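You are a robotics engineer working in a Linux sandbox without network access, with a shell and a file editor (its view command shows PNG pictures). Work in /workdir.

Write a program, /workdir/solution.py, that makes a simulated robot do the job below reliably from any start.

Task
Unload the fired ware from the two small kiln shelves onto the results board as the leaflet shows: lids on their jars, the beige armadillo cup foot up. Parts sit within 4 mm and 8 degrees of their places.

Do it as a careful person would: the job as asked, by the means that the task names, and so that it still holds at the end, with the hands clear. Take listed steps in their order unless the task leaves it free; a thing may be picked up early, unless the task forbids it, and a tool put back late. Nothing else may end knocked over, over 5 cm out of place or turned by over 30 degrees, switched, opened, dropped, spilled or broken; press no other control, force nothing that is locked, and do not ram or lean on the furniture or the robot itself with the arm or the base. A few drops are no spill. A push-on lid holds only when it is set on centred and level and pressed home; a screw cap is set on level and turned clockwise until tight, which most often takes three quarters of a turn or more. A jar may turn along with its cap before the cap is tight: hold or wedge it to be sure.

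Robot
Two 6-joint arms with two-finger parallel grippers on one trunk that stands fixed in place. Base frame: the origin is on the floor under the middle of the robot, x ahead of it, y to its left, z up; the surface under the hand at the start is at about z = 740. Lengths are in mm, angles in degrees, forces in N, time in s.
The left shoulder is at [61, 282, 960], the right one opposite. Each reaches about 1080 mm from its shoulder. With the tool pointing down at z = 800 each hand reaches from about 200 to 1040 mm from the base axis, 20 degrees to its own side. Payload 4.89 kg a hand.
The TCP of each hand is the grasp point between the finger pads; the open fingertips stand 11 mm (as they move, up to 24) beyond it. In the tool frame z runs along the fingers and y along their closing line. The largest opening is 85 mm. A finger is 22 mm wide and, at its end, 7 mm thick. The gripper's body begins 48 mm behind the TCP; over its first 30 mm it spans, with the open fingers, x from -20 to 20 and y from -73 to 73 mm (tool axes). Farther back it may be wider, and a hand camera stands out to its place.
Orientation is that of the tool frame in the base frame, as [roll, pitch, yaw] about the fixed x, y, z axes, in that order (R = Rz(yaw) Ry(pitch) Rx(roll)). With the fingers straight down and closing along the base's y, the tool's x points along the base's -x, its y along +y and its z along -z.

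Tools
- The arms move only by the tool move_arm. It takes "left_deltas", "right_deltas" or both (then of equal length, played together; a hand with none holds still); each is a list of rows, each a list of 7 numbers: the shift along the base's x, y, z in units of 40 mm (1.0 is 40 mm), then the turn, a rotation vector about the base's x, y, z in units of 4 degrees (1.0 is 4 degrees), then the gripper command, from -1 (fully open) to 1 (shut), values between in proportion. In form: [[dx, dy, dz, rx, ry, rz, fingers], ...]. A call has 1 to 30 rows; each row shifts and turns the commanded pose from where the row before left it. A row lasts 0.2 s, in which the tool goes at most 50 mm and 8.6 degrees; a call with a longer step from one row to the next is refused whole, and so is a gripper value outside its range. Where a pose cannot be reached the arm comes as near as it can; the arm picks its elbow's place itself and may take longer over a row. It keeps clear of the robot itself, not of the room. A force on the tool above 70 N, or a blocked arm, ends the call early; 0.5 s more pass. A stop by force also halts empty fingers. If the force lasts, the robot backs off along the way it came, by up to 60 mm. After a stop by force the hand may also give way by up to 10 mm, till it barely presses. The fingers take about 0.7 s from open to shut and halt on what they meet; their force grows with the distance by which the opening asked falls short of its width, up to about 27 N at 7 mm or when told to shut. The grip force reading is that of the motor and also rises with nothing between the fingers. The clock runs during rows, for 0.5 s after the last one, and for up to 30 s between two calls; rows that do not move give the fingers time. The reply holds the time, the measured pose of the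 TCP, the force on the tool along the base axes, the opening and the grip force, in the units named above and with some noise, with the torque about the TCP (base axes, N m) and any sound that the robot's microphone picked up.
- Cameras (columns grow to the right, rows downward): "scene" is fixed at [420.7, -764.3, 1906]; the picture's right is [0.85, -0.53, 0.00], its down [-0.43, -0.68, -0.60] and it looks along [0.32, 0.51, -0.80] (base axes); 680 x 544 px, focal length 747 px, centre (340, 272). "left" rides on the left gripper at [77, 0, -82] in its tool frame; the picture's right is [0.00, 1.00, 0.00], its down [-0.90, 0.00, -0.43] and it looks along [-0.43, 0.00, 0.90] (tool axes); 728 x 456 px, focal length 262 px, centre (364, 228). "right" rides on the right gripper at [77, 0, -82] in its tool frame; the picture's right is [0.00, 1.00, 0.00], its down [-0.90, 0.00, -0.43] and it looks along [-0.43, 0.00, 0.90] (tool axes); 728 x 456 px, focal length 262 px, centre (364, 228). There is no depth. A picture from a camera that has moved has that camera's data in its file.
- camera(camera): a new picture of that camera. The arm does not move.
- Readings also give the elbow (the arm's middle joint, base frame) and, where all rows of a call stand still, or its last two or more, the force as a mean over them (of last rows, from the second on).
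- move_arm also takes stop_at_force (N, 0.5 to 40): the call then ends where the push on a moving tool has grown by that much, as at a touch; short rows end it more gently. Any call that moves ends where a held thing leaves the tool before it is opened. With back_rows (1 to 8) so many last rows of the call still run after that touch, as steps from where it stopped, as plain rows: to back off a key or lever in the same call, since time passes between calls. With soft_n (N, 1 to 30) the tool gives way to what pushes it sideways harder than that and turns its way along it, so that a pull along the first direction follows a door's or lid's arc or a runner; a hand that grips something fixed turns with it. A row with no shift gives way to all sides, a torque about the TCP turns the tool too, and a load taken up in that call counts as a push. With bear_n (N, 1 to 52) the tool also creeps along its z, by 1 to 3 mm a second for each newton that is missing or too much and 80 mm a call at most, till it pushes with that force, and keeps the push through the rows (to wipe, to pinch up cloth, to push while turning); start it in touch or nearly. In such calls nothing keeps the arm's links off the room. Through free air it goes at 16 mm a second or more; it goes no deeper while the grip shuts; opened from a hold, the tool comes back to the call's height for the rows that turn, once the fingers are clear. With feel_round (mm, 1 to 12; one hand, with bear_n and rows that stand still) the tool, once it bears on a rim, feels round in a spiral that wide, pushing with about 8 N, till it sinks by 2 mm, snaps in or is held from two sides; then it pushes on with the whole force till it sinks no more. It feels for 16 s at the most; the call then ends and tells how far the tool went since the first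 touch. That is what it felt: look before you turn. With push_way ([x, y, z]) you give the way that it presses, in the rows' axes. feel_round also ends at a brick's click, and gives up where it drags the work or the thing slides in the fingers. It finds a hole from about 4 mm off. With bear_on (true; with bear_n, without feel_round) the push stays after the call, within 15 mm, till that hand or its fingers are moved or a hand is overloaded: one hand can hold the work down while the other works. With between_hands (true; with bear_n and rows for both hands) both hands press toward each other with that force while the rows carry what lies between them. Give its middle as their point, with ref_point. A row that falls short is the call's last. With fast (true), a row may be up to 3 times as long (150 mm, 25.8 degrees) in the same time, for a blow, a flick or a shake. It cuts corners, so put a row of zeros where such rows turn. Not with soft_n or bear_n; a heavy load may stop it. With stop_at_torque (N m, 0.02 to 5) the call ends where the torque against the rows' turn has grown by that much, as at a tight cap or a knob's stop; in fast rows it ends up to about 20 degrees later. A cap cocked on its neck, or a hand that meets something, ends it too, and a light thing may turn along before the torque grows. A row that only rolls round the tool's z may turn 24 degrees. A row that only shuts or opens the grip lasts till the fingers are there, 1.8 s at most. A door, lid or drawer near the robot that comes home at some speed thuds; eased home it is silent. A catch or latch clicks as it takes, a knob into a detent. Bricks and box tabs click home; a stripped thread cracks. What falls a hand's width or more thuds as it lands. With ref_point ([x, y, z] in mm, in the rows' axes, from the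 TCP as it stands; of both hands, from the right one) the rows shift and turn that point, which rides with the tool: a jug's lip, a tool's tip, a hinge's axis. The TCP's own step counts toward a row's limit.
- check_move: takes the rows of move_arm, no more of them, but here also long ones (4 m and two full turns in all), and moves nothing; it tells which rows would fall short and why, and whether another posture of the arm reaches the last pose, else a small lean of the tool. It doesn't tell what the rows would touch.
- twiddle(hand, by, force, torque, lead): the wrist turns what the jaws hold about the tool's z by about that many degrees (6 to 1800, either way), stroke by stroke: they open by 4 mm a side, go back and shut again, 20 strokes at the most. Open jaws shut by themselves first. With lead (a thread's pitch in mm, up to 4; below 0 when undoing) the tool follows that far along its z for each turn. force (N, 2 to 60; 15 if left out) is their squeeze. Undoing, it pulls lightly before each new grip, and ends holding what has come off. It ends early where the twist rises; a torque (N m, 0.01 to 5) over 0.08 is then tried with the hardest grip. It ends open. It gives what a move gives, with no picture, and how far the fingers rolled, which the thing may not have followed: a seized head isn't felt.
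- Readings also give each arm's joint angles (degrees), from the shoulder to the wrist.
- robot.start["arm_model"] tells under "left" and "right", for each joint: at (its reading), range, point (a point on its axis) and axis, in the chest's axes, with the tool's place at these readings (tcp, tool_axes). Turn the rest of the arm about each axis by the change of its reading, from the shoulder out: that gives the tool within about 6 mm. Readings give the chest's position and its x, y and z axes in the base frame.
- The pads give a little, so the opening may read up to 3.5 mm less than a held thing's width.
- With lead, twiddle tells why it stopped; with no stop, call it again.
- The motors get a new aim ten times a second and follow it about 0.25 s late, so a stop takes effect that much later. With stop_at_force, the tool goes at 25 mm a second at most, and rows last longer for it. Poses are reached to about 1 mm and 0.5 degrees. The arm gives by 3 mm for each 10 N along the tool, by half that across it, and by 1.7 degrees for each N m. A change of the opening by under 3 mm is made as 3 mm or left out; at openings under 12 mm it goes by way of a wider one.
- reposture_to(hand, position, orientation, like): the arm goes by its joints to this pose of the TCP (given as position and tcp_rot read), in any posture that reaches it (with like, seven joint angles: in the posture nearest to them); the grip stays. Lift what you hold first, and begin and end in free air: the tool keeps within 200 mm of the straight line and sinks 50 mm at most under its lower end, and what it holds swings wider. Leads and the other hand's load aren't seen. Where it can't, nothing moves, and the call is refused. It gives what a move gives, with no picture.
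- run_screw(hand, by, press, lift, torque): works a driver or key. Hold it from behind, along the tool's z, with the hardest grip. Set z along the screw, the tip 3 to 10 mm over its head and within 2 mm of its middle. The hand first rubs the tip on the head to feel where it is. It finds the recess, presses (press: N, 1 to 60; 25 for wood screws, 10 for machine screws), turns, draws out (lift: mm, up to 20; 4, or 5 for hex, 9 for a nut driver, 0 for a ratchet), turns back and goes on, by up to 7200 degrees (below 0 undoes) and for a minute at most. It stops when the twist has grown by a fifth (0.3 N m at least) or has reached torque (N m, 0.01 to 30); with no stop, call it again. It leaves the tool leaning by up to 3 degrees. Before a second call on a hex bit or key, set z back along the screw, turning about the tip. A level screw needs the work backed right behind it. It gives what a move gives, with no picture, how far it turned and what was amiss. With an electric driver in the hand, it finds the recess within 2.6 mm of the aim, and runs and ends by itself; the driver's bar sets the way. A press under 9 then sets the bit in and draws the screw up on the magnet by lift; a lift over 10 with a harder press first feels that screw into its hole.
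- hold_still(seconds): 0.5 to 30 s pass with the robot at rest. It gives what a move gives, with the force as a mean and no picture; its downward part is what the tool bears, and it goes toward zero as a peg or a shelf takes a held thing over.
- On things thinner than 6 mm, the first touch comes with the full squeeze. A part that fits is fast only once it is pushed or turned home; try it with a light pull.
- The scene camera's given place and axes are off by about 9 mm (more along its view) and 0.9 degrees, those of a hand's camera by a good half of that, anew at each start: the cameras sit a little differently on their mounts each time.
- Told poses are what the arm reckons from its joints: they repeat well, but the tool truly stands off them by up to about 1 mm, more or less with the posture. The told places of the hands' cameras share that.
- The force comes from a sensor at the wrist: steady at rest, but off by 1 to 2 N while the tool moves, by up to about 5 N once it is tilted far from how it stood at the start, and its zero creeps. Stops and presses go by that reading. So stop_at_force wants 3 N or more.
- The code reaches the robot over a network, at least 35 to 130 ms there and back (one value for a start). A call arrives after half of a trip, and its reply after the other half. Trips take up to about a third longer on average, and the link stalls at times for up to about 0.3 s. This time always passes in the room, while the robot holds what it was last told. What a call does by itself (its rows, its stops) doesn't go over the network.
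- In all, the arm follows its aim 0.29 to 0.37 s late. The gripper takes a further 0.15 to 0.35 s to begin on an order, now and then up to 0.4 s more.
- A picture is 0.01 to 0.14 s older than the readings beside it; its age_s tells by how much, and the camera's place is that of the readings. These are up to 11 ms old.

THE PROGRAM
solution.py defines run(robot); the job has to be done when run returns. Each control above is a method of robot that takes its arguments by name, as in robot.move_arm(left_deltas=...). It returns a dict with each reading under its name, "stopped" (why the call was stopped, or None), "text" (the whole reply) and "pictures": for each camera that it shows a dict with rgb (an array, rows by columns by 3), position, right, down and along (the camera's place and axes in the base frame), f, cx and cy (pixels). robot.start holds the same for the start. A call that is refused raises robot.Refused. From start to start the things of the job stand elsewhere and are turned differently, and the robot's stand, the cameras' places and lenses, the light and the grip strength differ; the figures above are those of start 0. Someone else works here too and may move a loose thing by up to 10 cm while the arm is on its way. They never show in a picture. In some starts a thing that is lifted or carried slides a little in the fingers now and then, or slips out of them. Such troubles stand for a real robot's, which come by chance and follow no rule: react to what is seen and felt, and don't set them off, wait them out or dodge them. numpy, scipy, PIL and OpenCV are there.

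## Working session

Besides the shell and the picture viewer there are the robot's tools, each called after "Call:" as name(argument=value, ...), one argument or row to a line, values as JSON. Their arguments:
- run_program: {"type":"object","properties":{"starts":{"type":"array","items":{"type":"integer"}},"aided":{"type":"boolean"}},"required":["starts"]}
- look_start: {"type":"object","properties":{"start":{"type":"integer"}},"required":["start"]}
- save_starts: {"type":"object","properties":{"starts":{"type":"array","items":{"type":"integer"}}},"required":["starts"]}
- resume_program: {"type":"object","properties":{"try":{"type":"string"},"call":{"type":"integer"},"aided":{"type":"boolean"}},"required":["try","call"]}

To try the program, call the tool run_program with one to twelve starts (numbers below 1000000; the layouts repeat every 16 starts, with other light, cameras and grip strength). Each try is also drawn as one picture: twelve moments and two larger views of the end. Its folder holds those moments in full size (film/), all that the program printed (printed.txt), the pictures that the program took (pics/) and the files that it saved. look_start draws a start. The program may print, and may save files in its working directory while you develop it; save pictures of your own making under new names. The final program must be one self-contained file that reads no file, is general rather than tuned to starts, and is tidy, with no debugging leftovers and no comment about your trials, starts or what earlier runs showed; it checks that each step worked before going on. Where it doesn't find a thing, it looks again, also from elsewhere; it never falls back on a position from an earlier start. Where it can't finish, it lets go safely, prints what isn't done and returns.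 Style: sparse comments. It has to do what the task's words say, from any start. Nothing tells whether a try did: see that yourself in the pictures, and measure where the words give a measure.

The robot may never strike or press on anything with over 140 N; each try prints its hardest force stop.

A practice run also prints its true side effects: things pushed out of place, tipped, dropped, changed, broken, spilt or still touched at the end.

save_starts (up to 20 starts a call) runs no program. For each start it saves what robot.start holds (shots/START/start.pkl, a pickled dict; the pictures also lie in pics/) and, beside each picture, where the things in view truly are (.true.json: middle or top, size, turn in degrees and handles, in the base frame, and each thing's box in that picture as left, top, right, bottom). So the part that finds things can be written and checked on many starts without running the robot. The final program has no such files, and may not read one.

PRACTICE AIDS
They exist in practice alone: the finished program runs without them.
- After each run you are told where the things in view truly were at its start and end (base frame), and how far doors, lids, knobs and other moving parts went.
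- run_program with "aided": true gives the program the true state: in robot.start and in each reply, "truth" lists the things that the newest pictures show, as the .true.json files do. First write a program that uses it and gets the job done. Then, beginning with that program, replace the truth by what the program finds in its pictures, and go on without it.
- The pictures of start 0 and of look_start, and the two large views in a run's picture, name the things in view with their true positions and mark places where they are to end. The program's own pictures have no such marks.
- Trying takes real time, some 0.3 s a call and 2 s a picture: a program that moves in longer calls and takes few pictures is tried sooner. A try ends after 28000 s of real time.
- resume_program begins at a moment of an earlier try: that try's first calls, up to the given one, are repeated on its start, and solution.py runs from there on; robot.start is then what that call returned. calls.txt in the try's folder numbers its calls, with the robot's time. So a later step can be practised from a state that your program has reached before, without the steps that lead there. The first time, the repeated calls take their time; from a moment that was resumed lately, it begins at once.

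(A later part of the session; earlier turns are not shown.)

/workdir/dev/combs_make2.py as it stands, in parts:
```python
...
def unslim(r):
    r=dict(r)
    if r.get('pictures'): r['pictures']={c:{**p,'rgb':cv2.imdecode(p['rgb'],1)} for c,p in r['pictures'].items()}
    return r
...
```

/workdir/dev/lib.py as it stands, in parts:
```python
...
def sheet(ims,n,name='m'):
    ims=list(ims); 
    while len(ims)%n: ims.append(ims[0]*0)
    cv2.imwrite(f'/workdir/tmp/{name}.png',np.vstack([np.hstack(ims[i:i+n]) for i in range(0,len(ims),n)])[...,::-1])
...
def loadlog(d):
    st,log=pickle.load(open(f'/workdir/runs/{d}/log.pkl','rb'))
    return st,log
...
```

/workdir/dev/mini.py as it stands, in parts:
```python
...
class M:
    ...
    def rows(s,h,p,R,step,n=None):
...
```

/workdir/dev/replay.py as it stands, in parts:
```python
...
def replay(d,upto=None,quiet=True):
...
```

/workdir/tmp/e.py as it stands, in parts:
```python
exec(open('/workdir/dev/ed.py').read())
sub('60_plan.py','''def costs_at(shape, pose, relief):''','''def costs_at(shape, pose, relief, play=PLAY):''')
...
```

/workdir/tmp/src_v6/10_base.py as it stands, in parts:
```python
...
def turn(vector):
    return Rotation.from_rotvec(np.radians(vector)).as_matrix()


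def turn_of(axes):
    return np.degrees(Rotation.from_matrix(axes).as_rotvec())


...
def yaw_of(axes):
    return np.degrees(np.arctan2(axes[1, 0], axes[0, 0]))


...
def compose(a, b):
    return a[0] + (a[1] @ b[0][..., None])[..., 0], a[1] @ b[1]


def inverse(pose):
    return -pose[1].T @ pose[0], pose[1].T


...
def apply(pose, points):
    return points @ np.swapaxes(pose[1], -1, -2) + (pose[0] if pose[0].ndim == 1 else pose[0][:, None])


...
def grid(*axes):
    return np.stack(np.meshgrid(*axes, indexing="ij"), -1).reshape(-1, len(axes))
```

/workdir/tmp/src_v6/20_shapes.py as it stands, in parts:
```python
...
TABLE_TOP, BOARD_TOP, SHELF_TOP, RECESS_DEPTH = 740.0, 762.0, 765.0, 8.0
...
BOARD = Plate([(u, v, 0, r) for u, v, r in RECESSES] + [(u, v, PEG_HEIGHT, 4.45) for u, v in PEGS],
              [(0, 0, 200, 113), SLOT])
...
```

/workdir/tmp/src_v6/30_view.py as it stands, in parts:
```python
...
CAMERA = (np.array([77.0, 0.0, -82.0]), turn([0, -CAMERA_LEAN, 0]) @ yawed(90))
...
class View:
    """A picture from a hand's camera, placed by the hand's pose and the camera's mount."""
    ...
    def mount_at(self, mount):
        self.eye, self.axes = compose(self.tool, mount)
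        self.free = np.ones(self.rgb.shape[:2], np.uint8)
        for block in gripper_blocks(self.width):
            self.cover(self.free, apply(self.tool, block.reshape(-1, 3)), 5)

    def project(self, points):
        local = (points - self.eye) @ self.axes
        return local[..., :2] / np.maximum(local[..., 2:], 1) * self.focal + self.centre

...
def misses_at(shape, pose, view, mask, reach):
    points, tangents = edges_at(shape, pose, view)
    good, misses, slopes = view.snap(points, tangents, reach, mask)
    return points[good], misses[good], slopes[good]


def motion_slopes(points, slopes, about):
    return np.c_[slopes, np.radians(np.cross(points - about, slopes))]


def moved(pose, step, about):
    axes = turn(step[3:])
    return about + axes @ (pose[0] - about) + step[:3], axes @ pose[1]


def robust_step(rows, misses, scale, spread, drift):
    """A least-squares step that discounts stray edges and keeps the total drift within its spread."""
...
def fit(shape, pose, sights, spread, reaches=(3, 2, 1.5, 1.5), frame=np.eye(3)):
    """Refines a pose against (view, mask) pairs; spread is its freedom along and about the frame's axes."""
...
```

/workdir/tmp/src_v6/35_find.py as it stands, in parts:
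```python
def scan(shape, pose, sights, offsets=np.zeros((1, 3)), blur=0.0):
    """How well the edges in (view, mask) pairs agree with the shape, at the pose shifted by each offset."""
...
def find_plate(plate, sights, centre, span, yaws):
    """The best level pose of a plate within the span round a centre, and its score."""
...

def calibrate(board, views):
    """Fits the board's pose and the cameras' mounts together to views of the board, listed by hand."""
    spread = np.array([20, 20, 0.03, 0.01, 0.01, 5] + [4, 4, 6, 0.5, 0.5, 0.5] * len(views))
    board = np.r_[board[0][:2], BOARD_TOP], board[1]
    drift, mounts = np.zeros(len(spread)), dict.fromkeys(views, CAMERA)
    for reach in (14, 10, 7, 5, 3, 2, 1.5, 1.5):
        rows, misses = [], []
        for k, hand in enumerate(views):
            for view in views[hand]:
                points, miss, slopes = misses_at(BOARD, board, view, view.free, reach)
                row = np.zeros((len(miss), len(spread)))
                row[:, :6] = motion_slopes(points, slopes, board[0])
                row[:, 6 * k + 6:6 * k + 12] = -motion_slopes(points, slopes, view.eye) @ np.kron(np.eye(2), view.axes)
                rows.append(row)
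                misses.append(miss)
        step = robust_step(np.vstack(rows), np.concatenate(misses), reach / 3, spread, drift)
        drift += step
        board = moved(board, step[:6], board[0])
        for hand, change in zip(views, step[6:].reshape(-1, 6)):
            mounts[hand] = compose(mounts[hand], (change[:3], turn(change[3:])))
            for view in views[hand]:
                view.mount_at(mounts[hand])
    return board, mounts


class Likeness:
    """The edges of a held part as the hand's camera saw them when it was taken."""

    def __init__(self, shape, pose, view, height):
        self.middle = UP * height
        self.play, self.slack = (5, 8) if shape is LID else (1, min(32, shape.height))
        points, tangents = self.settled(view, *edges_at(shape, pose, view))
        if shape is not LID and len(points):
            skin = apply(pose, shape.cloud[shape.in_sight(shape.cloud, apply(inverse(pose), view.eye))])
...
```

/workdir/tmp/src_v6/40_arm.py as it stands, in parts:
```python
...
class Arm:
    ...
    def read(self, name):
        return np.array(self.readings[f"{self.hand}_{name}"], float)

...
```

View /workdir/runs/018_start50/film.png

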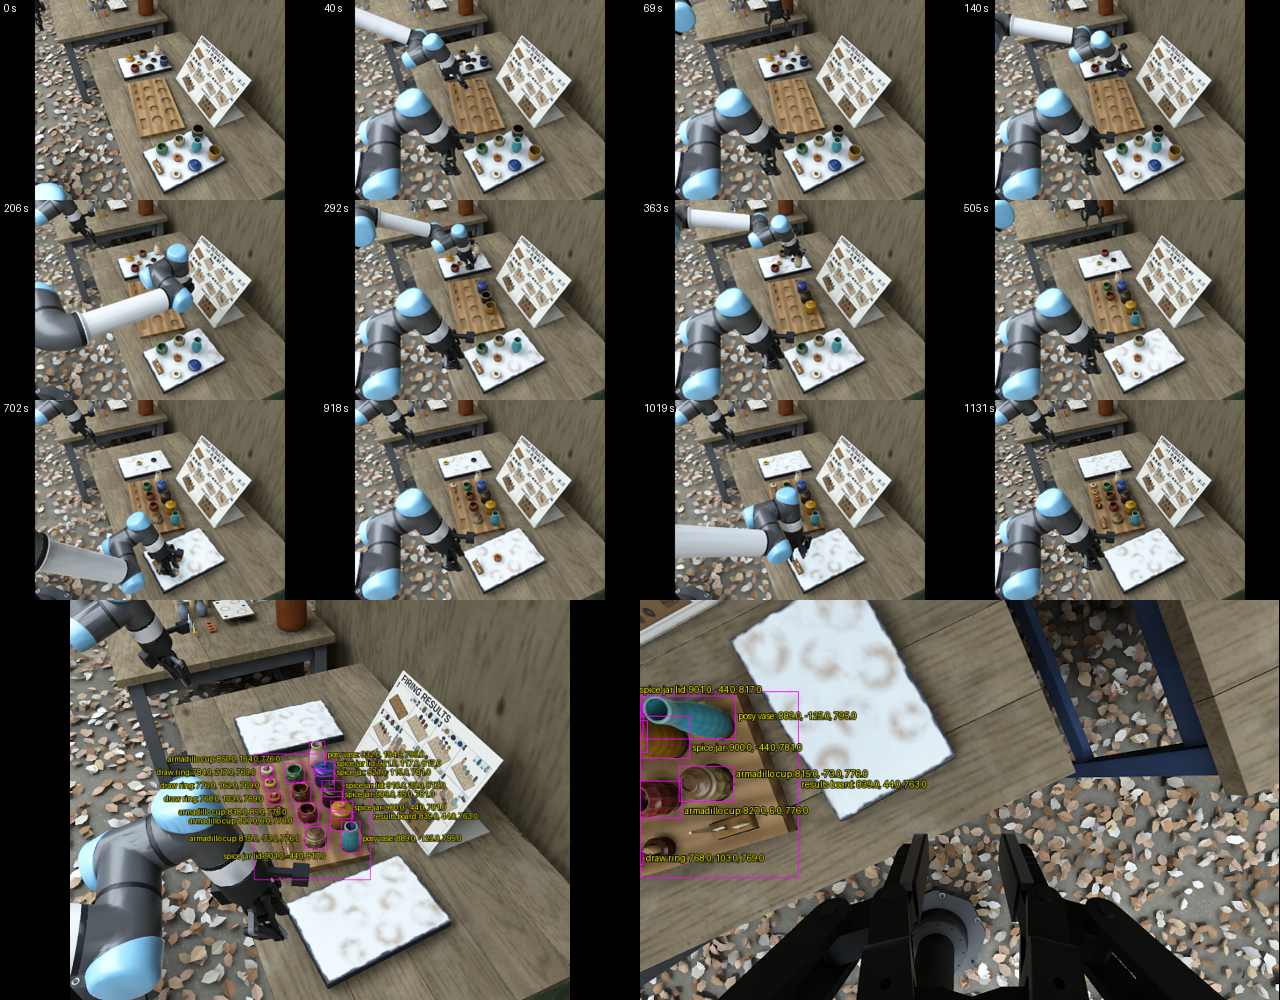

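```bash
cd /workdir; grep -H "^set up" runs/01[4-8]_*/notes.txt | sed 's/runs\///; s/\/notes.txt:set up//' ; cat dev/replay.py; cat dev/lib.py | head -40
```

```text
014_start10 [0.86, 0.89, 0.89, 0.86, 0.88, 0.87, 0.9, 0.88, 0.85, 0.86]
014_start14 [0.87, 0.89, 0.9, 0.87, 0.87, 0.87, 0.91, 0.88, 0.86, 0.85]
014_start15 [0.86, 0.87, 0.88, 0.85, 0.83, 0.87, 0.9, 0.89, 0.85, 0.84]
014_start16 [0.83, 0.87, 0.88, 0.85, 0.85, 0.87, 0.9, 0.88, 0.87, 0.84]
014_start17 [0.85, 0.88, 0.88, 0.85, 0.86, 0.85, 0.86, 0.85, 0.82, 0.83]
014_start20 [0.84, 0.86, 0.86, 0.84, 0.86, 0.86, 0.88, 0.86, 0.86, 0.86]
014_start23 [0.85, 0.88, 0.88, 0.84, 0.87, 0.84, 0.86, 0.83, 0.79, 0.65]
014_start9 [0.83, 0.88, 0.87, 0.85, 0.86, 0.82, 0.87, 0.84, 0.8, 0.82]
015_start0 [0.86, 0.91, 0.91, 0.88, 0.88, 0.86, 0.89, 0.88, 0.88, 0.85]
015_start1 [0.85, 0.88, 0.88, 0.87, 0.86, 0.84, 0.84, 0.82, 0.81, 0.82]
015_start11 [0.8, 0.84, 0.86, 0.82, 0.81, 0.83, 0.85, 0.82, 0.79, 0.8]
015_start12 [0.83, 0.89, 0.89, 0.84, 0.84, 0.87, 0.9, 0.88, 0.87, 0.85]
015_start13 [0.85, 0.88, 0.88, 0.85, 0.87, 0.84, 0.88, 0.85, 0.83, 0.82]
015_start2 [0.83, 0.88, 0.87, 0.84, 0.86, 0.86, 0.88, 0.85, 0.84, 0.86]
015_start3 [0.84, 0.87, 0.85, 0.83, 0.8, 0.86, 0.86, 0.86, 0.84, 0.83]
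015_start4 [0.82, 0.85, 0.85, 0.82, 0.83, 0.8, 0.81, 0.78, 0.79, 0.76]
015_start5 [0.85, 0.88, 0.9, 0.85, 0.84, 0.87, 0.9, 0.88, 0.87, 0.85]
015_start6 [0.85, 0.9, 0.9, 0.88, 0.88, 0.87, 0.88, 0.88, 0.87, 0.81]
015_start7 [0.82, 0.87, 0.87, 0.85, 0.84, 0.84, 0.87, 0.84, 0.83, 0.82]
015_start8 [0.84, 0.89, 0.9, 0.83, 0.85, 0.85, 0.86, 0.86, 0.86, 0.83]
016_start0 [0.86, 0.9, 0.91, 0.88, 0.88, 0.86, 0.88, 0.88, 0.88, 0.85]
016_start1 [0.85, 0.88, 0.88, 0.87, 0.86, 0.84, 0.84, 0.82, 0.81, 0.82]
016_start10 [0.86, 0.9, 0.89, 0.86, 0.88, 0.86, 0.89, 0.88, 0.86, 0.86]
016_start11 [0.8, 0.83, 0.86, 0.81, 0.81, 0.82, 0.85, 0.82, 0.8, 0.8]
016_start14 [0.87, 0.89, 0.9, 0.87, 0.87, 0.87, 0.91, 0.87, 0.85, 0.86]
016_start15 [0.85, 0.89, 0.88, 0.84, 0.82, 0.88, 0.9, 0.89, 0.84, 0.82]
016_start2 [0.85, 0.88, 0.87, 0.84, 0.86, 0.85, 0.87, 0.86, 0.85, 0.85]
016_start3 [0.83, 0.87, 0.86, 0.82, 0.8, 0.84, 0.85, 0.86, 0.84, 0.82]
016_start4 [0.81, 0.85, 0.85, 0.82, 0.84, 0.79, 0.81, 0.78, 0.79, 0.75]
016_start5 [0.84, 0.88, 0.9, 0.84, 0.84, 0.86, 0.89, 0.89, 0.87, 0.85]
016_start6 [0.86, 0.9, 0.9, 0.87, 0.88, 0.87, 0.88, 0.87, 0.85, 0.84]
016_start9 [0.83, 0.88, 0.87, 0.85, 0.85, 0.81, 0.87, 0.84, 0.8, 0.82]
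017_start10 [0.86, 0.9, 0.89, 0.86, 0.88, 0.86, 0.89, 0.88, 0.85, 0.86]
017_start12 [0.83, 0.88, 0.89, 0.84, 0.85, 0.87, 0.9, 0.88, 0.86, 0.86]
017_start13 [0.85, 0.88, 0.88, 0.85, 0.86, 0.84, 0.88, 0.86, 0.82, 0.83]
017_start14 [0.87, 0.9, 0.9, 0.87, 0.87, 0.86, 0.91, 0.87, 0.86, 0.86]
017_start2 [0.84, 0.88, 0.86, 0.84, 0.87, 0.86, 0.87, 0.86, 0.85, 0.86]
017_start3 [0.84, 0.86, 0.85, 0.83, 0.79, 0.85, 0.85, 0.86, 0.84, 0.82]
017_start4 [0.81, 0.85, 0.84, 0.83, 0.83, 0.79, 0.81, 0.78, 0.79, 0.76]
017_start5 [0.85, 0.88, 0.91, 0.84, 0.83, 0.85, 0.9, 0.88, 0.87, 0.86]
017_start6 [0.85, 0.9, 0.9, 0.87, 0.86, 0.87, 0.89, 0.88, 0.85, 0.85]
017_start7 [0.84, 0.87, 0.87, 0.85, 0.85, 0.84, 0.87, 0.84, 0.84, 0.81]
017_start8 [0.85, 0.89, 0.9, 0.84, 0.82, 0.86, 0.85, 0.86, 0.86, 0.81]
017_start9 [0.83, 0.87, 0.87, 0.85, 0.86, 0.82, 0.87, 0.83, 0.8, 0.83]
018_start40 [0.85, 0.88, 0.9, 0.84, 0.86, 0.87, 0.89, 0.89, 0.88, 0.85]
018_start41 [0.85, 0.89, 0.88, 0.86, 0.87, 0.86, 0.89, 0.86, 0.84, 0.86]
018_start42 [0.85, 0.88, 0.9, 0.85, 0.86, 0.86, 0.87, 0.87, 0.86, 0.86]
018_start43 [0.83, 0.87, 0.86, 0.82, 0.83, 0.84, 0.86, 0.84, 0.81, 0.83]
018_start44 [0.84, 0.89, 0.89, 0.86, 0.86, 0.85, 0.89, 0.87, 0.85, 0.85]
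018_start45 [0.85, 0.88, 0.85, 0.83, 0.84, 0.85, 0.86, 0.85, 0.84, 0.83]
018_start46 [0.83, 0.87, 0.86, 0.83, 0.82, 0.84, 0.88, 0.86, 0.84, 0.84]
018_start47 [0.84, 0.89, 0.9, 0.84, 0.85, 0.86, 0.89, 0.87, 0.85, 0.86]
018_start48 [0.85, 0.88, 0.89, 0.86, 0.87, 0.82, 0.87, 0.85, 0.83, 0.82]
018_start49 [0.85, 0.87, 0.89, 0.85, 0.85, 0.83, 0.86, 0.82, 0.8, 0.82]
018_start50 [0.83, 0.87, 0.85, 0.85, 0.85, 0.82, 0.85, 0.84, 0.67, 0.5]
018_start51 [0.87, 0.86, 0.87, 0.83, 0.84, 0.88, 0.89, 0.88, 0.89, 0.86]
exec(open('/workdir/dev/lib.py').read())
class End(Exception): pass
class Replay:
    class Refused(Exception): pass
    def __init__(s,d,upto=None):
        st,s.log=loadlog(d); s.start=unslim(st); s.n=0; s.upto=upto or len(s.log)
    def __getattr__(s,name):
        def call(**kw):
            if s.n>=s.upto: raise End
            nm,k,r=s.log[s.n]; s.n+=1
            assert nm==name,(s.n,nm,name)
            if name=='camera': note('  [%d pic]'%s.n)
            return unslim(r)
        return call
def replay(d,upto=None,quiet=True):
    global note
    keep=note
    if quiet: note=lambda *a:None
    R=Replay(d,upto); job=Job(R)
    try: job.do()
    except End: pass
    finally: note=keep
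    return job,R
def calib(d):
    "mounts and whites of a logged run, cached"
    import os
    f=f'/workdir/runs/{d}/calib.pkl'
    if not os.path.exists(f):
        job,R=replay(d,25); pickle.dump(({h:(a.mount,a.white) for h,a in job.arms.items()},job.scene.board),open(f,'wb'))
    return pickle.load(open(f,'rb'))
def viewat(d,log,n):
    h=log[n-1][1]['camera']; r=[x[2] for x in log[:n] if x[0]!='camera'][-1]; m,w=calib(d)[0][h]
    tool=np.array(r[h+'_position']),Rotation.from_euler('xyz',r[h+'_tcp_rot'],degrees=True).as_matrix()
    return View(unslim(log[n-1][2])['pictures'][h],tool,m,r[h+'_gripper_width'],w)
def overlay(v,shape,poses,half=110,sc=3,mask=None):
    cols=[(255,0,0),(0,255,0),(0,255,255)]
    return crop(v,apply(poses[0],shape.middle),half,sc,[(edges_at(shape,p,v)[0],c) for p,c in zip(poses,cols)],mask)
import glob,pickle,sys,time,json
for f in sorted(glob.glob('/workdir/src/*.py')): exec(compile(open(f).read(),f,'exec'))
np.set_printoptions(suppress=True,precision=2,linewidth=200)
Q=pickle.load(open('/workdir/tmp/ba_tcp.pkl','rb'))
MOUNT0={h:compose(CAMERA,(Q[h][:3],turn(Q[h][3:]))) for h in SIDE}
def toolof(p,h=None):
    h=h or p['cam']; return np.array(p['read'][h+'_position']),Rotation.from_euler('xyz',p['read'][h+'_tcp_rot'],degrees=True).as_matrix()
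def mkview(p,mount=None): return View(p,toolof(p),mount or MOUNT0[p['cam']],p['read'][p['cam']+'_gripper_width'])
def crop(v,centre,half,sc,marks=(),mask=None,gamma=.7):
    c=np.round(v.project(np.array(centre,float))).astype(int)
    A=np.float32([[sc,0,(half-c[0])*sc],[0,sc,(half-c[1])*sc]])
    im=cv2.warpAffine((255*(v.rgb/255)**gamma).astype('u1'),A,(int(2*half*sc),int(2*half*sc)),flags=cv2.INTER_CUBIC)
    if mask is not None:
        m=cv2.warpAffine(mask,A,im.shape[:2],flags=cv2.INTER_NEAREST); im[m==0,2]=np.minimum(255,im[m==0,2].astype(int)+60)
    for pts,col in marks:
        for u in v.project(pts): cv2.circle(im,tuple(np.round((u+half-c)*sc*16).astype(int).clip(-1e6,1e6).astype(int).tolist()),18,col,-1,cv2.LINE_AA,4)
    return im
def sheet(ims,n,name='m'):
    ims=list(ims); 
    while len(ims)%n: ims.append(ims[0]*0)
    cv2.imwrite(f'/workdir/tmp/{name}.png',np.vstack([np.hstack(ims[i:i+n]) for i in range(0,len(ims),n)])[...,::-1])
NAMES={'spice jar':['blue jar','black jar','amber jar'],'spice jar lid':['blue lid','black lid','amber lid'],'posy vase':['white vase','teal vase'],'armadillo cup':['green cup','rust cup','red cup','beige cup'],'draw ring':['cream ring','yellow ring','orange ring']}
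KIND={'jar':JAR,'lid':LID,'vase':VASE,'cup':CUP,'ring':RING,'pack':PACK}
LAYOUT={'left':{'blue jar':(66,110),'white vase':(-66,110),'dark ring':(0,71),'black lid':(66,24),'rust cup':(-66,24),'yellow ring':(0,-29),'red cup':(66,-72),'amber lid':(-66,-72)},
'right':{'black jar':(-66,116),'amber jar':(66,116),'teal vase':(0,71),'beige cup':(-66,22),'blue lid':(66,20),'orange ring':(0,-28),'green cup':(-66,-70),'cream ring':(66,-70),'cone pack':(0,-125)}}
def loadlog(d):
    st,log=pickle.load(open(f'/workdir/runs/{d}/log.pkl','rb'))
    return st,log
def unslim(r):
    r=dict(r)
    if r.get('pictures'): r['pictures']={c:{**p,'rgb':cv2.imdecode(p['rgb'],1)} for c,p in r['pictures'].items()}
    return r
def pic(log,n):
    return list(unslim(log[n-1][2])['pictures'].values())[0]['rgb']

def note(*a): print(*[np.round(x,1) if isinstance(x,np.ndarray) else x for x in a])
```

```bash
cd /workdir; for s in 40 41 42 43 44 45 46 47 48 49 50 51; do echo "== $s"; grep -E "^weak|^seating|^short|TROUBLE|SEARCH|CLEAR|give" runs/018_start$s/notes.txt | cut -c1-110 | head -12; done; grep -h "^down" runs/018_start*/notes.txt | awk '{print $2, int($4)}' | sort | uniq -c
```

```text
== 40
seating white vase gain 0.12 tilt 0.4 [ 0.5 -0.5  2.2]
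== 41
weak cone pack 0.34 shown 0.62
TROUBLE it has slipped
SEARCH blue lid [874.1 112.4 872. ]
seating white vase gain 0.12 tilt 0.3 [0.4 0.8 1.6]
== 42
weak beige cup 0.40 shown 0.85
== 43
weak cone pack 0.39 shown 0.63
weak cone pack 0.36 shown 0.85
seating teal vase gain 0.13 tilt 0.2 [-1.  -0.6  2. ]
== 44
seating cone pack gain 0.01 tilt 5.3 [ 0.5 -0.7 -2.5]
== 45
TROUBLE it is not where it was
SEARCH yellow ring [781.1 369.2 765. ]
weak beige cup 0.26 shown 0.64
seating cone pack gain 0.02 tilt 5.2 [ 0.7 -0.7  0.6]
== 46
weak cone pack 0.30 shown 0.70
weak cone pack 0.33 shown 0.71
weak amber lid 0.39 shown 0.71
seating teal vase gain 0.13 tilt 0.3 [-0.4 -0.9  1.8]
== 47
weak cone pack 0.39 shown 0.74
weak cone pack 0.36 shown 0.93
== 48
weak amber lid 0.36 shown 0.89
weak amber lid 0.38 shown 1.00
weak amber lid 0.34 shown 0.84
weak amber lid 0.39 shown 1.00
== 49
weak beige cup 0.36 shown 0.96
seating white vase gain 0.14 tilt 0.5 [1.6 1.2 0.7]
seating beige cup gain 0.17 tilt 1.6 [ 3.3  0.2 -2. ]
== 50
weak cone pack 0.33 shown 0.65
TROUBLE it does not go home
SEARCH red cup [943.7 457.8 765. ]
TROUBLE the board has moved
TROUBLE it does not go home
TROUBLE it does not go home
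TROUBLE it does not go home
TROUBLE it does not go home
TROUBLE it does not go home
TROUBLE it does not go home
TROUBLE it does not go home
seating cream ring gain 0.17 tilt 0.2 [-2.5 -1.   0.2]
== 51
weak cone pack 0.37 shown 0.86
TROUBLE it is not where it was
SEARCH dark ring [837.4 369.  765. ]
      6 True -1
      1 True -2
    208 True 0
      2 True 1
      1 True 11
      1 True 16
      6 True 18
      5 True 19
      2 True 2
      1 True 6
      2 True 8
      1 True 9
```

```bash
cd /workdir; export OMP_NUM_THREADS=1; cat > dev/caldata.py <<'E'
exec(open('/workdir/dev/replay.py').read())
import os
data={}
seen=set()
for d in sorted(os.listdir('/workdir/runs')):
    if d[:3] not in ('014','015','018','017','016') or not os.path.exists(f'/workdir/runs/{d}/log.pkl'): continue
    s=d.split('start')[1]
    if s in seen: continue
    seen.add(s)
    st,log=loadlog(d); rows=[]
    for n,(nm,kw,r) in enumerate(log[:27]):
        if nm=='camera':
            h=kw['camera']; q=[x[2] for x in log[:n] if x[0]!='camera'][-1]
            tool=np.array(q[h+'_position']),Rotation.from_euler('xyz',q[h+'_tcp_rot'],degrees=True).as_matrix()
            rows.append((h,tool,q[h+'_gripper_width'],r))
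    data[d]=rows[:11]
pickle.dump(data,open('/workdir/tmp/caldata.pkl','wb')); print(len(data))
E
python3 dev/caldata.py
cat > dev/caltest.py <<'E'
exec(open('/workdir/dev/replay.py').read())
data=pickle.load(open('/workdir/tmp/caldata.pkl','rb'))
def views_of(d):
    vs=[View(unslim(r)['pictures'][h],tool,CAMERA,w) for h,tool,w,r in data[d]]
    return vs[0],{'right':vs[1:6],'left':vs[6:11]}
def rel(m):
    q=compose(inverse(CAMERA),m); return np.r_[q[0],turn_of(q[1])]
if __name__=='__main__':
  for d in data:
    v,views=views_of(d)
    sc,b=find_plate(BOARD,[(v,v.free)],np.array([810,0,BOARD_TOP]),220,np.arange(-135,-44,2.5))
    t=time.time(); b2,m=calibrate(b,views); t=time.time()-t
    print(d,'%.1fs'%t,b2[0][:2],'%.1f'%yaw_of(b2[1]),rel(m['right']).round(1),rel(m['left']).round(1),'%.2f'%min(scan(BOARD,b2,[(v,v.free)])[0] for h in views for v in views[h]),flush=True)
E
python3 dev/caltest.py
```

```text
32
014_start10 0.3s [833.29 -76.91] -93.7 [ 0.5 -0.2 10.8  0.1 -0.1 -0.1] [ 3.1 -2.4  1.7  0.2 -0.   0.5] 0.85
014_start14 0.3s [795.7   2.4] -91.1 [-0.3  0.6  3.2  0.2 -0.3 -0.1] [-4.9  4.5 -4.9  0.3 -0.2 -0. ] 0.85
014_start15 0.4s [827.71  41.67] -90.4 [-0.2 -4.  -1.5  0.  -0.1  0.2] [-1.4 -3.3  3.9 -0.1  1.1 -0.5] 0.83
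014_start16 0.4s [866.69 -39.55] -89.6 [ 0.7  4.1 -2.5  0.6  0.1  0.8] [-1.6 -0.2  5.8 -0.2  0.3  0.1] 0.83
014_start17 0.3s [812.54 -52.68] -94.4 [-1.9  2.6 -2.8  0.5  0.5 -0.4] [ 1.2  6.2  3.3  0.4  0.2 -0. ] 0.82
014_start20 0.3s [849.12  12.19] -97.1 [-5.4 -3.6 -0.2 -0.   0.1  0.5] [ 4.7  0.7 -3.5 -0.5  0.2  0.5] 0.84
014_start23 0.4s [763.62 -23.42] -93.0 [ 3.2  5.5  0.9 -0.2  0.3 -0.2] [-3.7 -3.5 -1.9 -0.1  0.3 -0.3] 0.65
014_start9 0.3s [854.24  50.47] -89.3 [ 3.5  3.7  1.5 -0.   0.   0.3] [-2.9  4.1  0.1  0.2 -0.   0.2] 0.80
015_start0 0.3s [866.51 -39.17] -89.5 [4.9 2.3 4.7 0.6 0.4 0.3] [-3.  -2.6  3.8  0.1  0.5 -0.5] 0.85
015_start1 0.3s [812.36 -51.87] -94.4 [-2.9 -1.8 -7.   0.1  0.2  0.3] [-2.1 -5.   3.8 -0.2  0.5  0.3] 0.81
015_start11 0.3s [795.51 -66.53] -88.6 [-5.   2.6 -5.2 -0.2 -0.8 -0.1] [-3.6 -2.8  2.6  0.2 -0.  -0.7] 0.79
015_start12 0.3s [859.44 -84.95] -85.4 [ 2.   0.3 -7.8 -0.1 -0.  -0.1] [ 1.8 -4.9 -5.3  0.2  0.5 -0.5] 0.83
015_start13 0.3s [810.12 -11.48] -100.3 [-2.1  1.6 -6.8 -0.4 -0.3  0.1] [-0.7  0.8  5.1 -0.4  0.2 -0.1] 0.82
015_start2 0.3s [839.34  44.14] -98.0 [-0.6  2.8  6.5 -0.3 -0.1  0.1] [ 0.1 -1.5  3.8 -0.4  0.  -0.1] 0.83
015_start3 0.3s [786.98 -17.22] -101.5 [-3.8 -2.7  3.4 -0.4  0.4  0.1] [ 2.4  4.   1.  -0.1 -0.3 -0.2] 0.80
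015_start4 0.3s [849.26  11.81] -97.1 [ 0.3 -0.8  0.2  0.3  0.   0.1] [ 1.9  0.6 12.1  0.1  0.2  0.4] 0.76
015_start5 0.3s [ 850.4  -104.21] -90.7 [-2.4 -2.   4.3  0.3  0.  -0.1] [ 2.9 -4.   7.9 -0.  -0.8 -0.6] 0.84
015_start6 0.3s [840.26  72.97] -89.8 [ 2.7  3.4 -5.1  0.2 -0.2 -0.3] [ 5.  -2.9  1.9  0.1  0.2  0.1] 0.81
015_start7 0.3s [763.09 -23.43] -93.0 [ 5.4 -0.6 -4.5  1.  -0.   0.2] [-2.  -1.7 -1.5 -0.4 -0.  -0.4] 0.82
015_start8 0.3s [854.09  40.72] -85.3 [ 4.3 -2.4  7.   0.4  0.1  0.3] [ 2.6 -7.7  2.4  0.4  0.  -0. ] 0.83
018_start40 0.3s [854.49  40.85] -85.5 [-3.3  0.4  3.3 -0.6 -0.2 -0.4] [-0.6 -3.9 10.1  0.   0.   0.3] 0.84
018_start41 0.3s [854.49  51.44] -89.3 [-1.9 -0.1 18.5  0.6 -0.2  0. ] [ 3.3  1.4 -0.  -0.4 -0.1  0.5] 0.84
018_start42 0.3s [833.19 -76.35] -93.6 [-4.6  0.1 -4.9  0.   0.3 -0.1] [-2.7  3.  -1.1  0.4 -0.2  0.3] 0.85
018_start43 0.3s [795.94 -66.68] -88.4 [ 4.6 -2.2  0.6  0.3 -0.   0.2] [ 0.9 -3.   2.1  0.3  0.  -0.3] 0.81
018_start44 0.3s [859.58 -84.63] -85.4 [ -3.3   1.6 -11.1   0.1   0.   -0.2] [-2.2  1.5 -2.7 -0.2  0.5 -0.2] 0.84
018_start45 0.3s [810.29 -11.83] -100.4 [-0.3 -6.9  0.6 -0.3  0.3 -0.8] [-2.2  1.   1.9 -0.3  0.   0.2] 0.83
018_start46 0.3s [795.59   2.2 ] -91.0 [ 4.6  3.3  7.7 -0.2 -0.2 -0. ] [ 0.6 -1.7 13.8  0.2 -0.2 -0.1] 0.82
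018_start47 0.3s [828.12  41.72] -90.3 [-7.2 -0.8  0.1  0.3 -0.2  0.2] [-0.8  0.3  2.9 -0.2  0.6 -0.3] 0.84
018_start48 0.3s [866.33 -39.4 ] -89.5 [-0.7  5.2  7.5  0.3 -0.6 -0.5] [ 2.2  4.6 -2.  -0.2 -0.   0.1] 0.82
018_start49 0.3s [812.5  -52.13] -94.5 [-1.8  1.6  1.7  0.4  0.3  0.4] [ 0.7 -1.3 -5.1 -0.1 -0.2  0.4] 0.80
018_start50 0.3s [838.54  45.22] -97.8 [-3.6 -1.1  0.3  0.2  0.4 -0.2] [-2.5  4.8  1.  -0.1 -0.4 -0.5] 0.50
018_start51 0.3s [786.93 -16.61] -101.6 [ 3.5 -1.7  8.7 -0.3 -0.2  0.2] [-1.2  5.7  0.9 -0.1 -0.4  0.5] 0.83
```

```bash
cd /workdir; export OMP_NUM_THREADS=1; cat dev/ed.py; python3 - <<'E'
exec(open('dev/ed.py').read())
s=open('src/35_find.py').read()
a=s.index('def calibrate'); b=s.index('class Likeness')
new='''def board_misses(board, view, reach):
    """Like misses_at. Without a reach: the shift at which the view shows the board best, as three misses."""
    if reach:
        return misses_at(BOARD, board, view, view.free, reach)
    offsets = 3.0 * grid(*[np.arange(-10, 11)] * 3)
    best = offsets[scan(BOARD, board, [(view, view.free)], offsets, 2.0).argmax()]
    return np.tile(board[0], (3, 1)), best, np.eye(3)


def calibrate(board, views):
    """Fits the board's pose and the cameras' mounts together to views of the board, listed by hand."""
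    spread = np.array([20, 20, 0.03, 0.01, 0.01, 5] + [4, 4, 7, 0.5, 0.5, 0.5] * len(views))
    board = np.r_[board[0][:2], BOARD_TOP], board[1]
    drift, mounts = np.zeros(len(spread)), dict.fromkeys(views, CAMERA)
    for reach in (None, 7, 5, 3, 2, 1.5, 1.5):
        rows, misses = [], []
        for k, hand in enumerate(views):
            for view in views[hand]:
                points, miss, slopes = board_misses(board, view, reach)
                row = np.zeros((len(miss), len(spread)))
                row[:, :6] = motion_slopes(points, slopes, board[0])
                row[:, 6 * k + 6:6 * k + 12] = -motion_slopes(points, slopes, view.eye) @ np.kron(np.eye(2), view.axes)
                rows.append(row)
                misses.append(miss)
        step = robust_step(np.vstack(rows), np.concatenate(misses), (reach or 3) / 3, spread, drift)
        drift += step
        board = moved(board, step[:6], board[0])
        for hand, change in zip(views, step[6:].reshape(-1, 6)):
            mounts[hand] = compose(mounts[hand], (change[:3], turn(change[3:])))
            for view in views[hand]:
                view.mount_at(mounts[hand])
    return board, mounts


'''
open('src/35_find.py','w').write(s[:a]+new+s[b:])
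E
python3 dev/caltest.py
```

```text
def sub(f,a,b):
    f='/workdir/src/'+f; s=open(f).read(); assert s.count(a)==1,(f,a,s.count(a)); open(f,'w').write(s.replace(a,b))
014_start10 1.1s [833.29 -76.91] -93.7 [ 0.5 -0.2 10.8  0.1 -0.1 -0.1] [ 3.  -2.5  1.7  0.2 -0.   0.5] 0.86
014_start14 1.1s [795.71   2.4 ] -91.1 [-0.3  0.6  3.2  0.2 -0.3 -0.1] [-4.9  4.5 -4.9  0.3 -0.2 -0. ] 0.85
014_start15 1.1s [827.71  41.67] -90.4 [-0.2 -4.  -1.5  0.  -0.1  0.2] [-1.4 -3.3  3.9 -0.1  1.1 -0.5] 0.83
014_start16 1.0s [866.69 -39.55] -89.6 [ 0.7  4.1 -2.5  0.6  0.1  0.8] [-1.6 -0.2  5.8 -0.2  0.3  0.1] 0.83
014_start17 1.0s [812.54 -52.67] -94.4 [-1.9  2.6 -2.8  0.5  0.5 -0.4] [ 1.1  6.2  3.2  0.4  0.2 -0. ] 0.82
014_start20 1.1s [849.12  12.19] -97.1 [-5.4 -3.6 -0.2 -0.   0.1  0.5] [ 4.7  0.7 -3.5 -0.5  0.2  0.5] 0.84
014_start23 1.0s [763.62 -23.42] -93.0 [ 3.2  5.5  0.9 -0.2  0.3 -0.2] [-3.7 -3.5 -1.9 -0.1  0.3 -0.3] 0.66
014_start9 1.1s [854.24  50.47] -89.3 [ 3.5  3.7  1.5 -0.   0.   0.3] [-2.9  4.1  0.1  0.2 -0.   0.2] 0.80
015_start0 1.1s [866.51 -39.17] -89.5 [4.9 2.3 4.7 0.6 0.4 0.3] [-3.  -2.6  3.8  0.1  0.4 -0.5] 0.85
015_start1 1.0s [812.36 -51.87] -94.4 [-2.9 -1.8 -7.   0.1  0.2  0.3] [-2.1 -5.   3.8 -0.2  0.5  0.3] 0.81
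015_start11 1.0s [795.5  -66.53] -88.6 [-5.1  2.6 -5.2 -0.2 -0.8 -0.1] [-3.6 -2.9  2.6  0.2 -0.  -0.7] 0.79
015_start12 1.0s [859.44 -84.95] -85.4 [ 2.   0.3 -7.8 -0.1 -0.  -0.1] [ 1.8 -4.9 -5.3  0.2  0.5 -0.5] 0.83
015_start13 0.9s [810.12 -11.48] -100.3 [-2.1  1.6 -6.8 -0.4 -0.3  0.1] [-0.7  0.8  5.1 -0.4  0.2 -0.1] 0.82
015_start2 1.0s [839.34  44.14] -98.0 [-0.6  2.8  6.5 -0.3 -0.1  0.1] [ 0.1 -1.5  3.8 -0.4  0.  -0.1] 0.83
015_start3 1.0s [786.99 -17.22] -101.5 [-3.8 -2.7  3.4 -0.4  0.4  0.1] [ 2.4  4.   1.  -0.1 -0.3 -0.2] 0.80
015_start4 1.0s [849.26  11.81] -97.1 [ 0.4 -0.8  0.2  0.3  0.   0.1] [ 1.9  0.6 12.1  0.1  0.2  0.4] 0.76
015_start5 1.0s [ 850.41 -104.2 ] -90.7 [-2.4 -2.   4.3  0.3  0.  -0.1] [ 2.9 -4.   7.9 -0.  -0.8 -0.6] 0.84
015_start6 1.1s [840.26  72.98] -89.8 [ 2.7  3.4 -5.1  0.2 -0.2 -0.3] [ 5.  -2.9  1.9  0.1  0.2  0.1] 0.81
015_start7 1.2s [763.08 -23.43] -93.0 [ 5.4 -0.6 -4.5  1.  -0.   0.2] [-2.  -1.6 -1.5 -0.4 -0.  -0.4] 0.82
015_start8 1.1s [854.08  40.72] -85.3 [ 4.3 -2.4  7.   0.4  0.1  0.3] [ 2.6 -7.7  2.4  0.4  0.  -0. ] 0.83
018_start40 1.1s [854.49  40.85] -85.5 [-3.3  0.4  3.3 -0.6 -0.2 -0.4] [-0.6 -3.9 10.1  0.   0.   0.3] 0.84
018_start41 1.1s [854.49  51.45] -89.3 [-1.9 -0.1 18.5  0.6 -0.2  0. ] [ 3.3  1.4 -0.  -0.4 -0.1  0.5] 0.84
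018_start42 1.1s [833.19 -76.35] -93.6 [-4.6  0.1 -4.9  0.   0.3 -0.1] [-2.7  3.  -1.1  0.4 -0.2  0.3] 0.85
018_start43 1.1s [795.94 -66.68] -88.4 [ 4.6 -2.2  0.6  0.3 -0.   0.2] [ 0.9 -2.9  2.1  0.3  0.  -0.3] 0.81
018_start44 1.0s [859.58 -84.63] -85.4 [ -3.3   1.6 -11.1   0.1   0.   -0.2] [-2.2  1.5 -2.7 -0.2  0.5 -0.2] 0.84
018_start45 1.1s [810.29 -11.83] -100.4 [-0.3 -6.9  0.6 -0.3  0.3 -0.8] [-2.2  1.1  1.9 -0.2  0.   0.2] 0.83
018_start46 1.2s [795.6   2.2] -91.0 [ 4.6  3.3  7.7 -0.2 -0.2 -0. ] [ 0.6 -1.7 13.8  0.2 -0.2 -0.1] 0.82
018_start47 1.2s [828.11  41.72] -90.3 [-7.2 -0.8  0.2  0.3 -0.2  0.2] [-0.9  0.3  2.9 -0.2  0.6 -0.3] 0.84
018_start48 1.0s [866.33 -39.4 ] -89.5 [-0.7  5.2  7.5  0.3 -0.6 -0.5] [ 2.2  4.6 -2.  -0.2 -0.   0.1] 0.82
018_start49 1.0s [812.5  -52.13] -94.5 [-1.8  1.6  1.8  0.4  0.3  0.4] [ 0.7 -1.3 -5.1 -0.1 -0.2  0.4] 0.80
018_start50 1.1s [838.54  45.21] -97.8 [-3.6 -1.1  0.3  0.2  0.4 -0.2] [-2.5  4.7  1.  -0.2 -0.4 -0.5] 0.51
018_start51 1.1s [786.93 -16.61] -101.6 [ 3.5 -1.7  8.7 -0.3 -0.2  0.2] [-1.2  5.7  0.9 -0.1 -0.4  0.5] 0.83
```

```bash
cd /workdir; export OMP_NUM_THREADS=1; cat > tmp/t.py <<'E'
__name__='x'
exec(open('/workdir/dev/caltest.py').read())
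ims=[]
for d in ('018_start50','014_start23'):
    v,views=views_of(d)
    sc,b=find_plate(BOARD,[(v,v.free)],np.array([810,0,BOARD_TOP]),220,np.arange(-135,-44,2.5))
    b2,m=calibrate(b,views)
    for (h,tool,w,r),v in zip(data[d][1:],views['right']+views['left']):
        p=r['pictures'][h]
        q=compose(inverse(tool),(np.array(p['position']),np.c_[p['right'],p['down'],p['along']]))
        f=fit(BOARD,b2,[(v,v.free)],[10,10,10,3,3,3],(7,5,3,2,1.5))
        print(d,h,'f',p['f'],'age %.2f'%p['age_s'] if 'age_s' in p else '',rel(q).round(2),'%.2f'%scan(BOARD,b2,[(v,v.free)])[0],'free fit %.2f'%scan(BOARD,f,[(v,v.free)])[0],(f[0]-b2[0]).round(1),turn_of(f[1]@b2[1].T).round(2))
    for v in views['left'][3:]:
        im=(255*(v.rgb/255)**.7).astype('u1').copy()
        for u in v.project(apply(b2,BOARD.points)): cv2.circle(im,tuple(np.round(u*16).astype(int).clip(-1e6,1e6).astype(int).tolist()),14,(255,0,0),-1,cv2.LINE_AA,4)
        ims.append(im)
sheet(ims,2)
E
python3 tmp/t.py
```

```text
018_start50 right f 261.8 age 0.08 [-1.64 -0.1   1.08 -0.08 -0.02 -0.03] 0.83 free fit 0.83 [ 0.  -0.1  0.2] [-0.07  0.08 -0.04]
018_start50 right f 261.8 age 0.09 [-1.39 -0.11  1.04 -0.03  0.04  0.06] 0.87 free fit 0.88 [0.2 0.2 0.1] [-0.06  0.07  0.06]
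018_start50 right f 261.8 age 0.10 [-1.39 -0.38  0.85  0.01  0.02 -0.01] 0.85 free fit 0.86 [-0.1  0.2 -0. ] [ 0.01  0.09 -0.  ]
018_start50 right f 261.8 age 0.10 [-0.73  0.9   1.24 -0.03 -0.03  0.04] 0.85 free fit 0.85 [ 0.  -0.2 -0.1] [0.04 0.15 0.04]
018_start50 right f 261.8 age 0.10 [ 0.21  0.34  1.71  0.01  0.08 -0.02] 0.85 free fit 0.85 [-0.1  0.1  0.2] [ 0.02 -0.07 -0.01]
018_start50 left f 261.8 age 0.10 [ 0.66  0.55  1.04 -0.    0.    0.  ] 0.82 free fit 0.82 [0.1 0.3 0.1] [-0.13  0.1  -0.01]
018_start50 left f 261.8 age 0.11 [ 0.76  0.44  0.82 -0.08  0.03 -0.03] 0.85 free fit 0.85 [ 0.7  0.  -0.1] [-0.08  0.19 -0.04]
018_start50 left f 261.8 age 0.10 [ 0.69  0.39  0.98 -0.03 -0.02 -0.03] 0.84 free fit 0.84 [ 0.4 -0.2  0.1] [-0.05  0.41 -0.05]
018_start50 left f 261.8 age 0.11 [ 0.2   0.63  1.48 -0.09  0.03  0.04] 0.67 free fit 0.82 [-0.9 -1.2  0. ] [-0.03  0.34 -0.  ]
018_start50 left f 261.8 age 0.09 [-0.91 -0.23  0.96 -0.01  0.01 -0.05] 0.51 free fit 0.84 [-0.4 -3.3  0.3] [-0.18  0.01 -0.1 ]
014_start23 right f 261.8 age 0.03 [ 0.29  1.63  1.17 -0.03 -0.05 -0.01] 0.85 free fit 0.85 [0.2 0.2 0.1] [-0.01  0.04  0.06]
014_start23 right f 261.8 age 0.03 [-0.    1.51  0.81  0.05 -0.07 -0.08] 0.88 free fit 0.89 [-0.1  0.2  0. ] [-0.04  0.14 -0.03]
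014_start23 right f 261.8 age 0.02 [ 0.18  1.02  1.26 -0.02 -0.11 -0.03] 0.88 free fit 0.89 [-0.1  0.   0. ] [-0.08  0.13  0.07]
014_start23 right f 261.8 age 0.05 [ 1.56  0.82  1.36 -0.1  -0.07 -0.09] 0.84 free fit 0.84 [ 0.2 -0.  -0. ] [0.   0.2  0.04]
014_start23 right f 261.8 age 0.04 [ 1.19 -1.01  0.55 -0.17  0.07 -0.05] 0.87 free fit 0.87 [-0.3 -0.   0.1] [0.09 0.08 0.06]
014_start23 left f 261.8 age 0.03 [ 0.91 -0.81  1.38  0.02 -0.04  0.01] 0.84 free fit 0.84 [0.2 0.5 0.6] [-0.02  0.09 -0.04]
014_start23 left f 261.8 age 0.05 [ 0.81 -1.08  0.95  0.07 -0.12 -0.09] 0.86 free fit 0.86 [ 0.4  0.  -0. ] [-0.09  0.27 -0.11]
014_start23 left f 261.8 age 0.03 [ 0.99 -1.17  0.97  0.   -0.06  0.01] 0.83 free fit 0.83 [ 0.5  0.1 -0.1] [-0.09  0.2  -0.02]
014_start23 left f 261.8 age 0.03 [ 1.   -0.1   1.06  0.01  0.04  0.  ] 0.79 free fit 0.82 [-0.1 -0.6 -0.2] [-0.13  0.03 -0.04]
014_start23 left f 261.8 age 0.04 [0.54 0.36 1.72 0.01 0.11 0.02] 0.66 free fit 0.83 [ 0.  -1.9  0.1] [-0.11 -0.24 -0.08]
```

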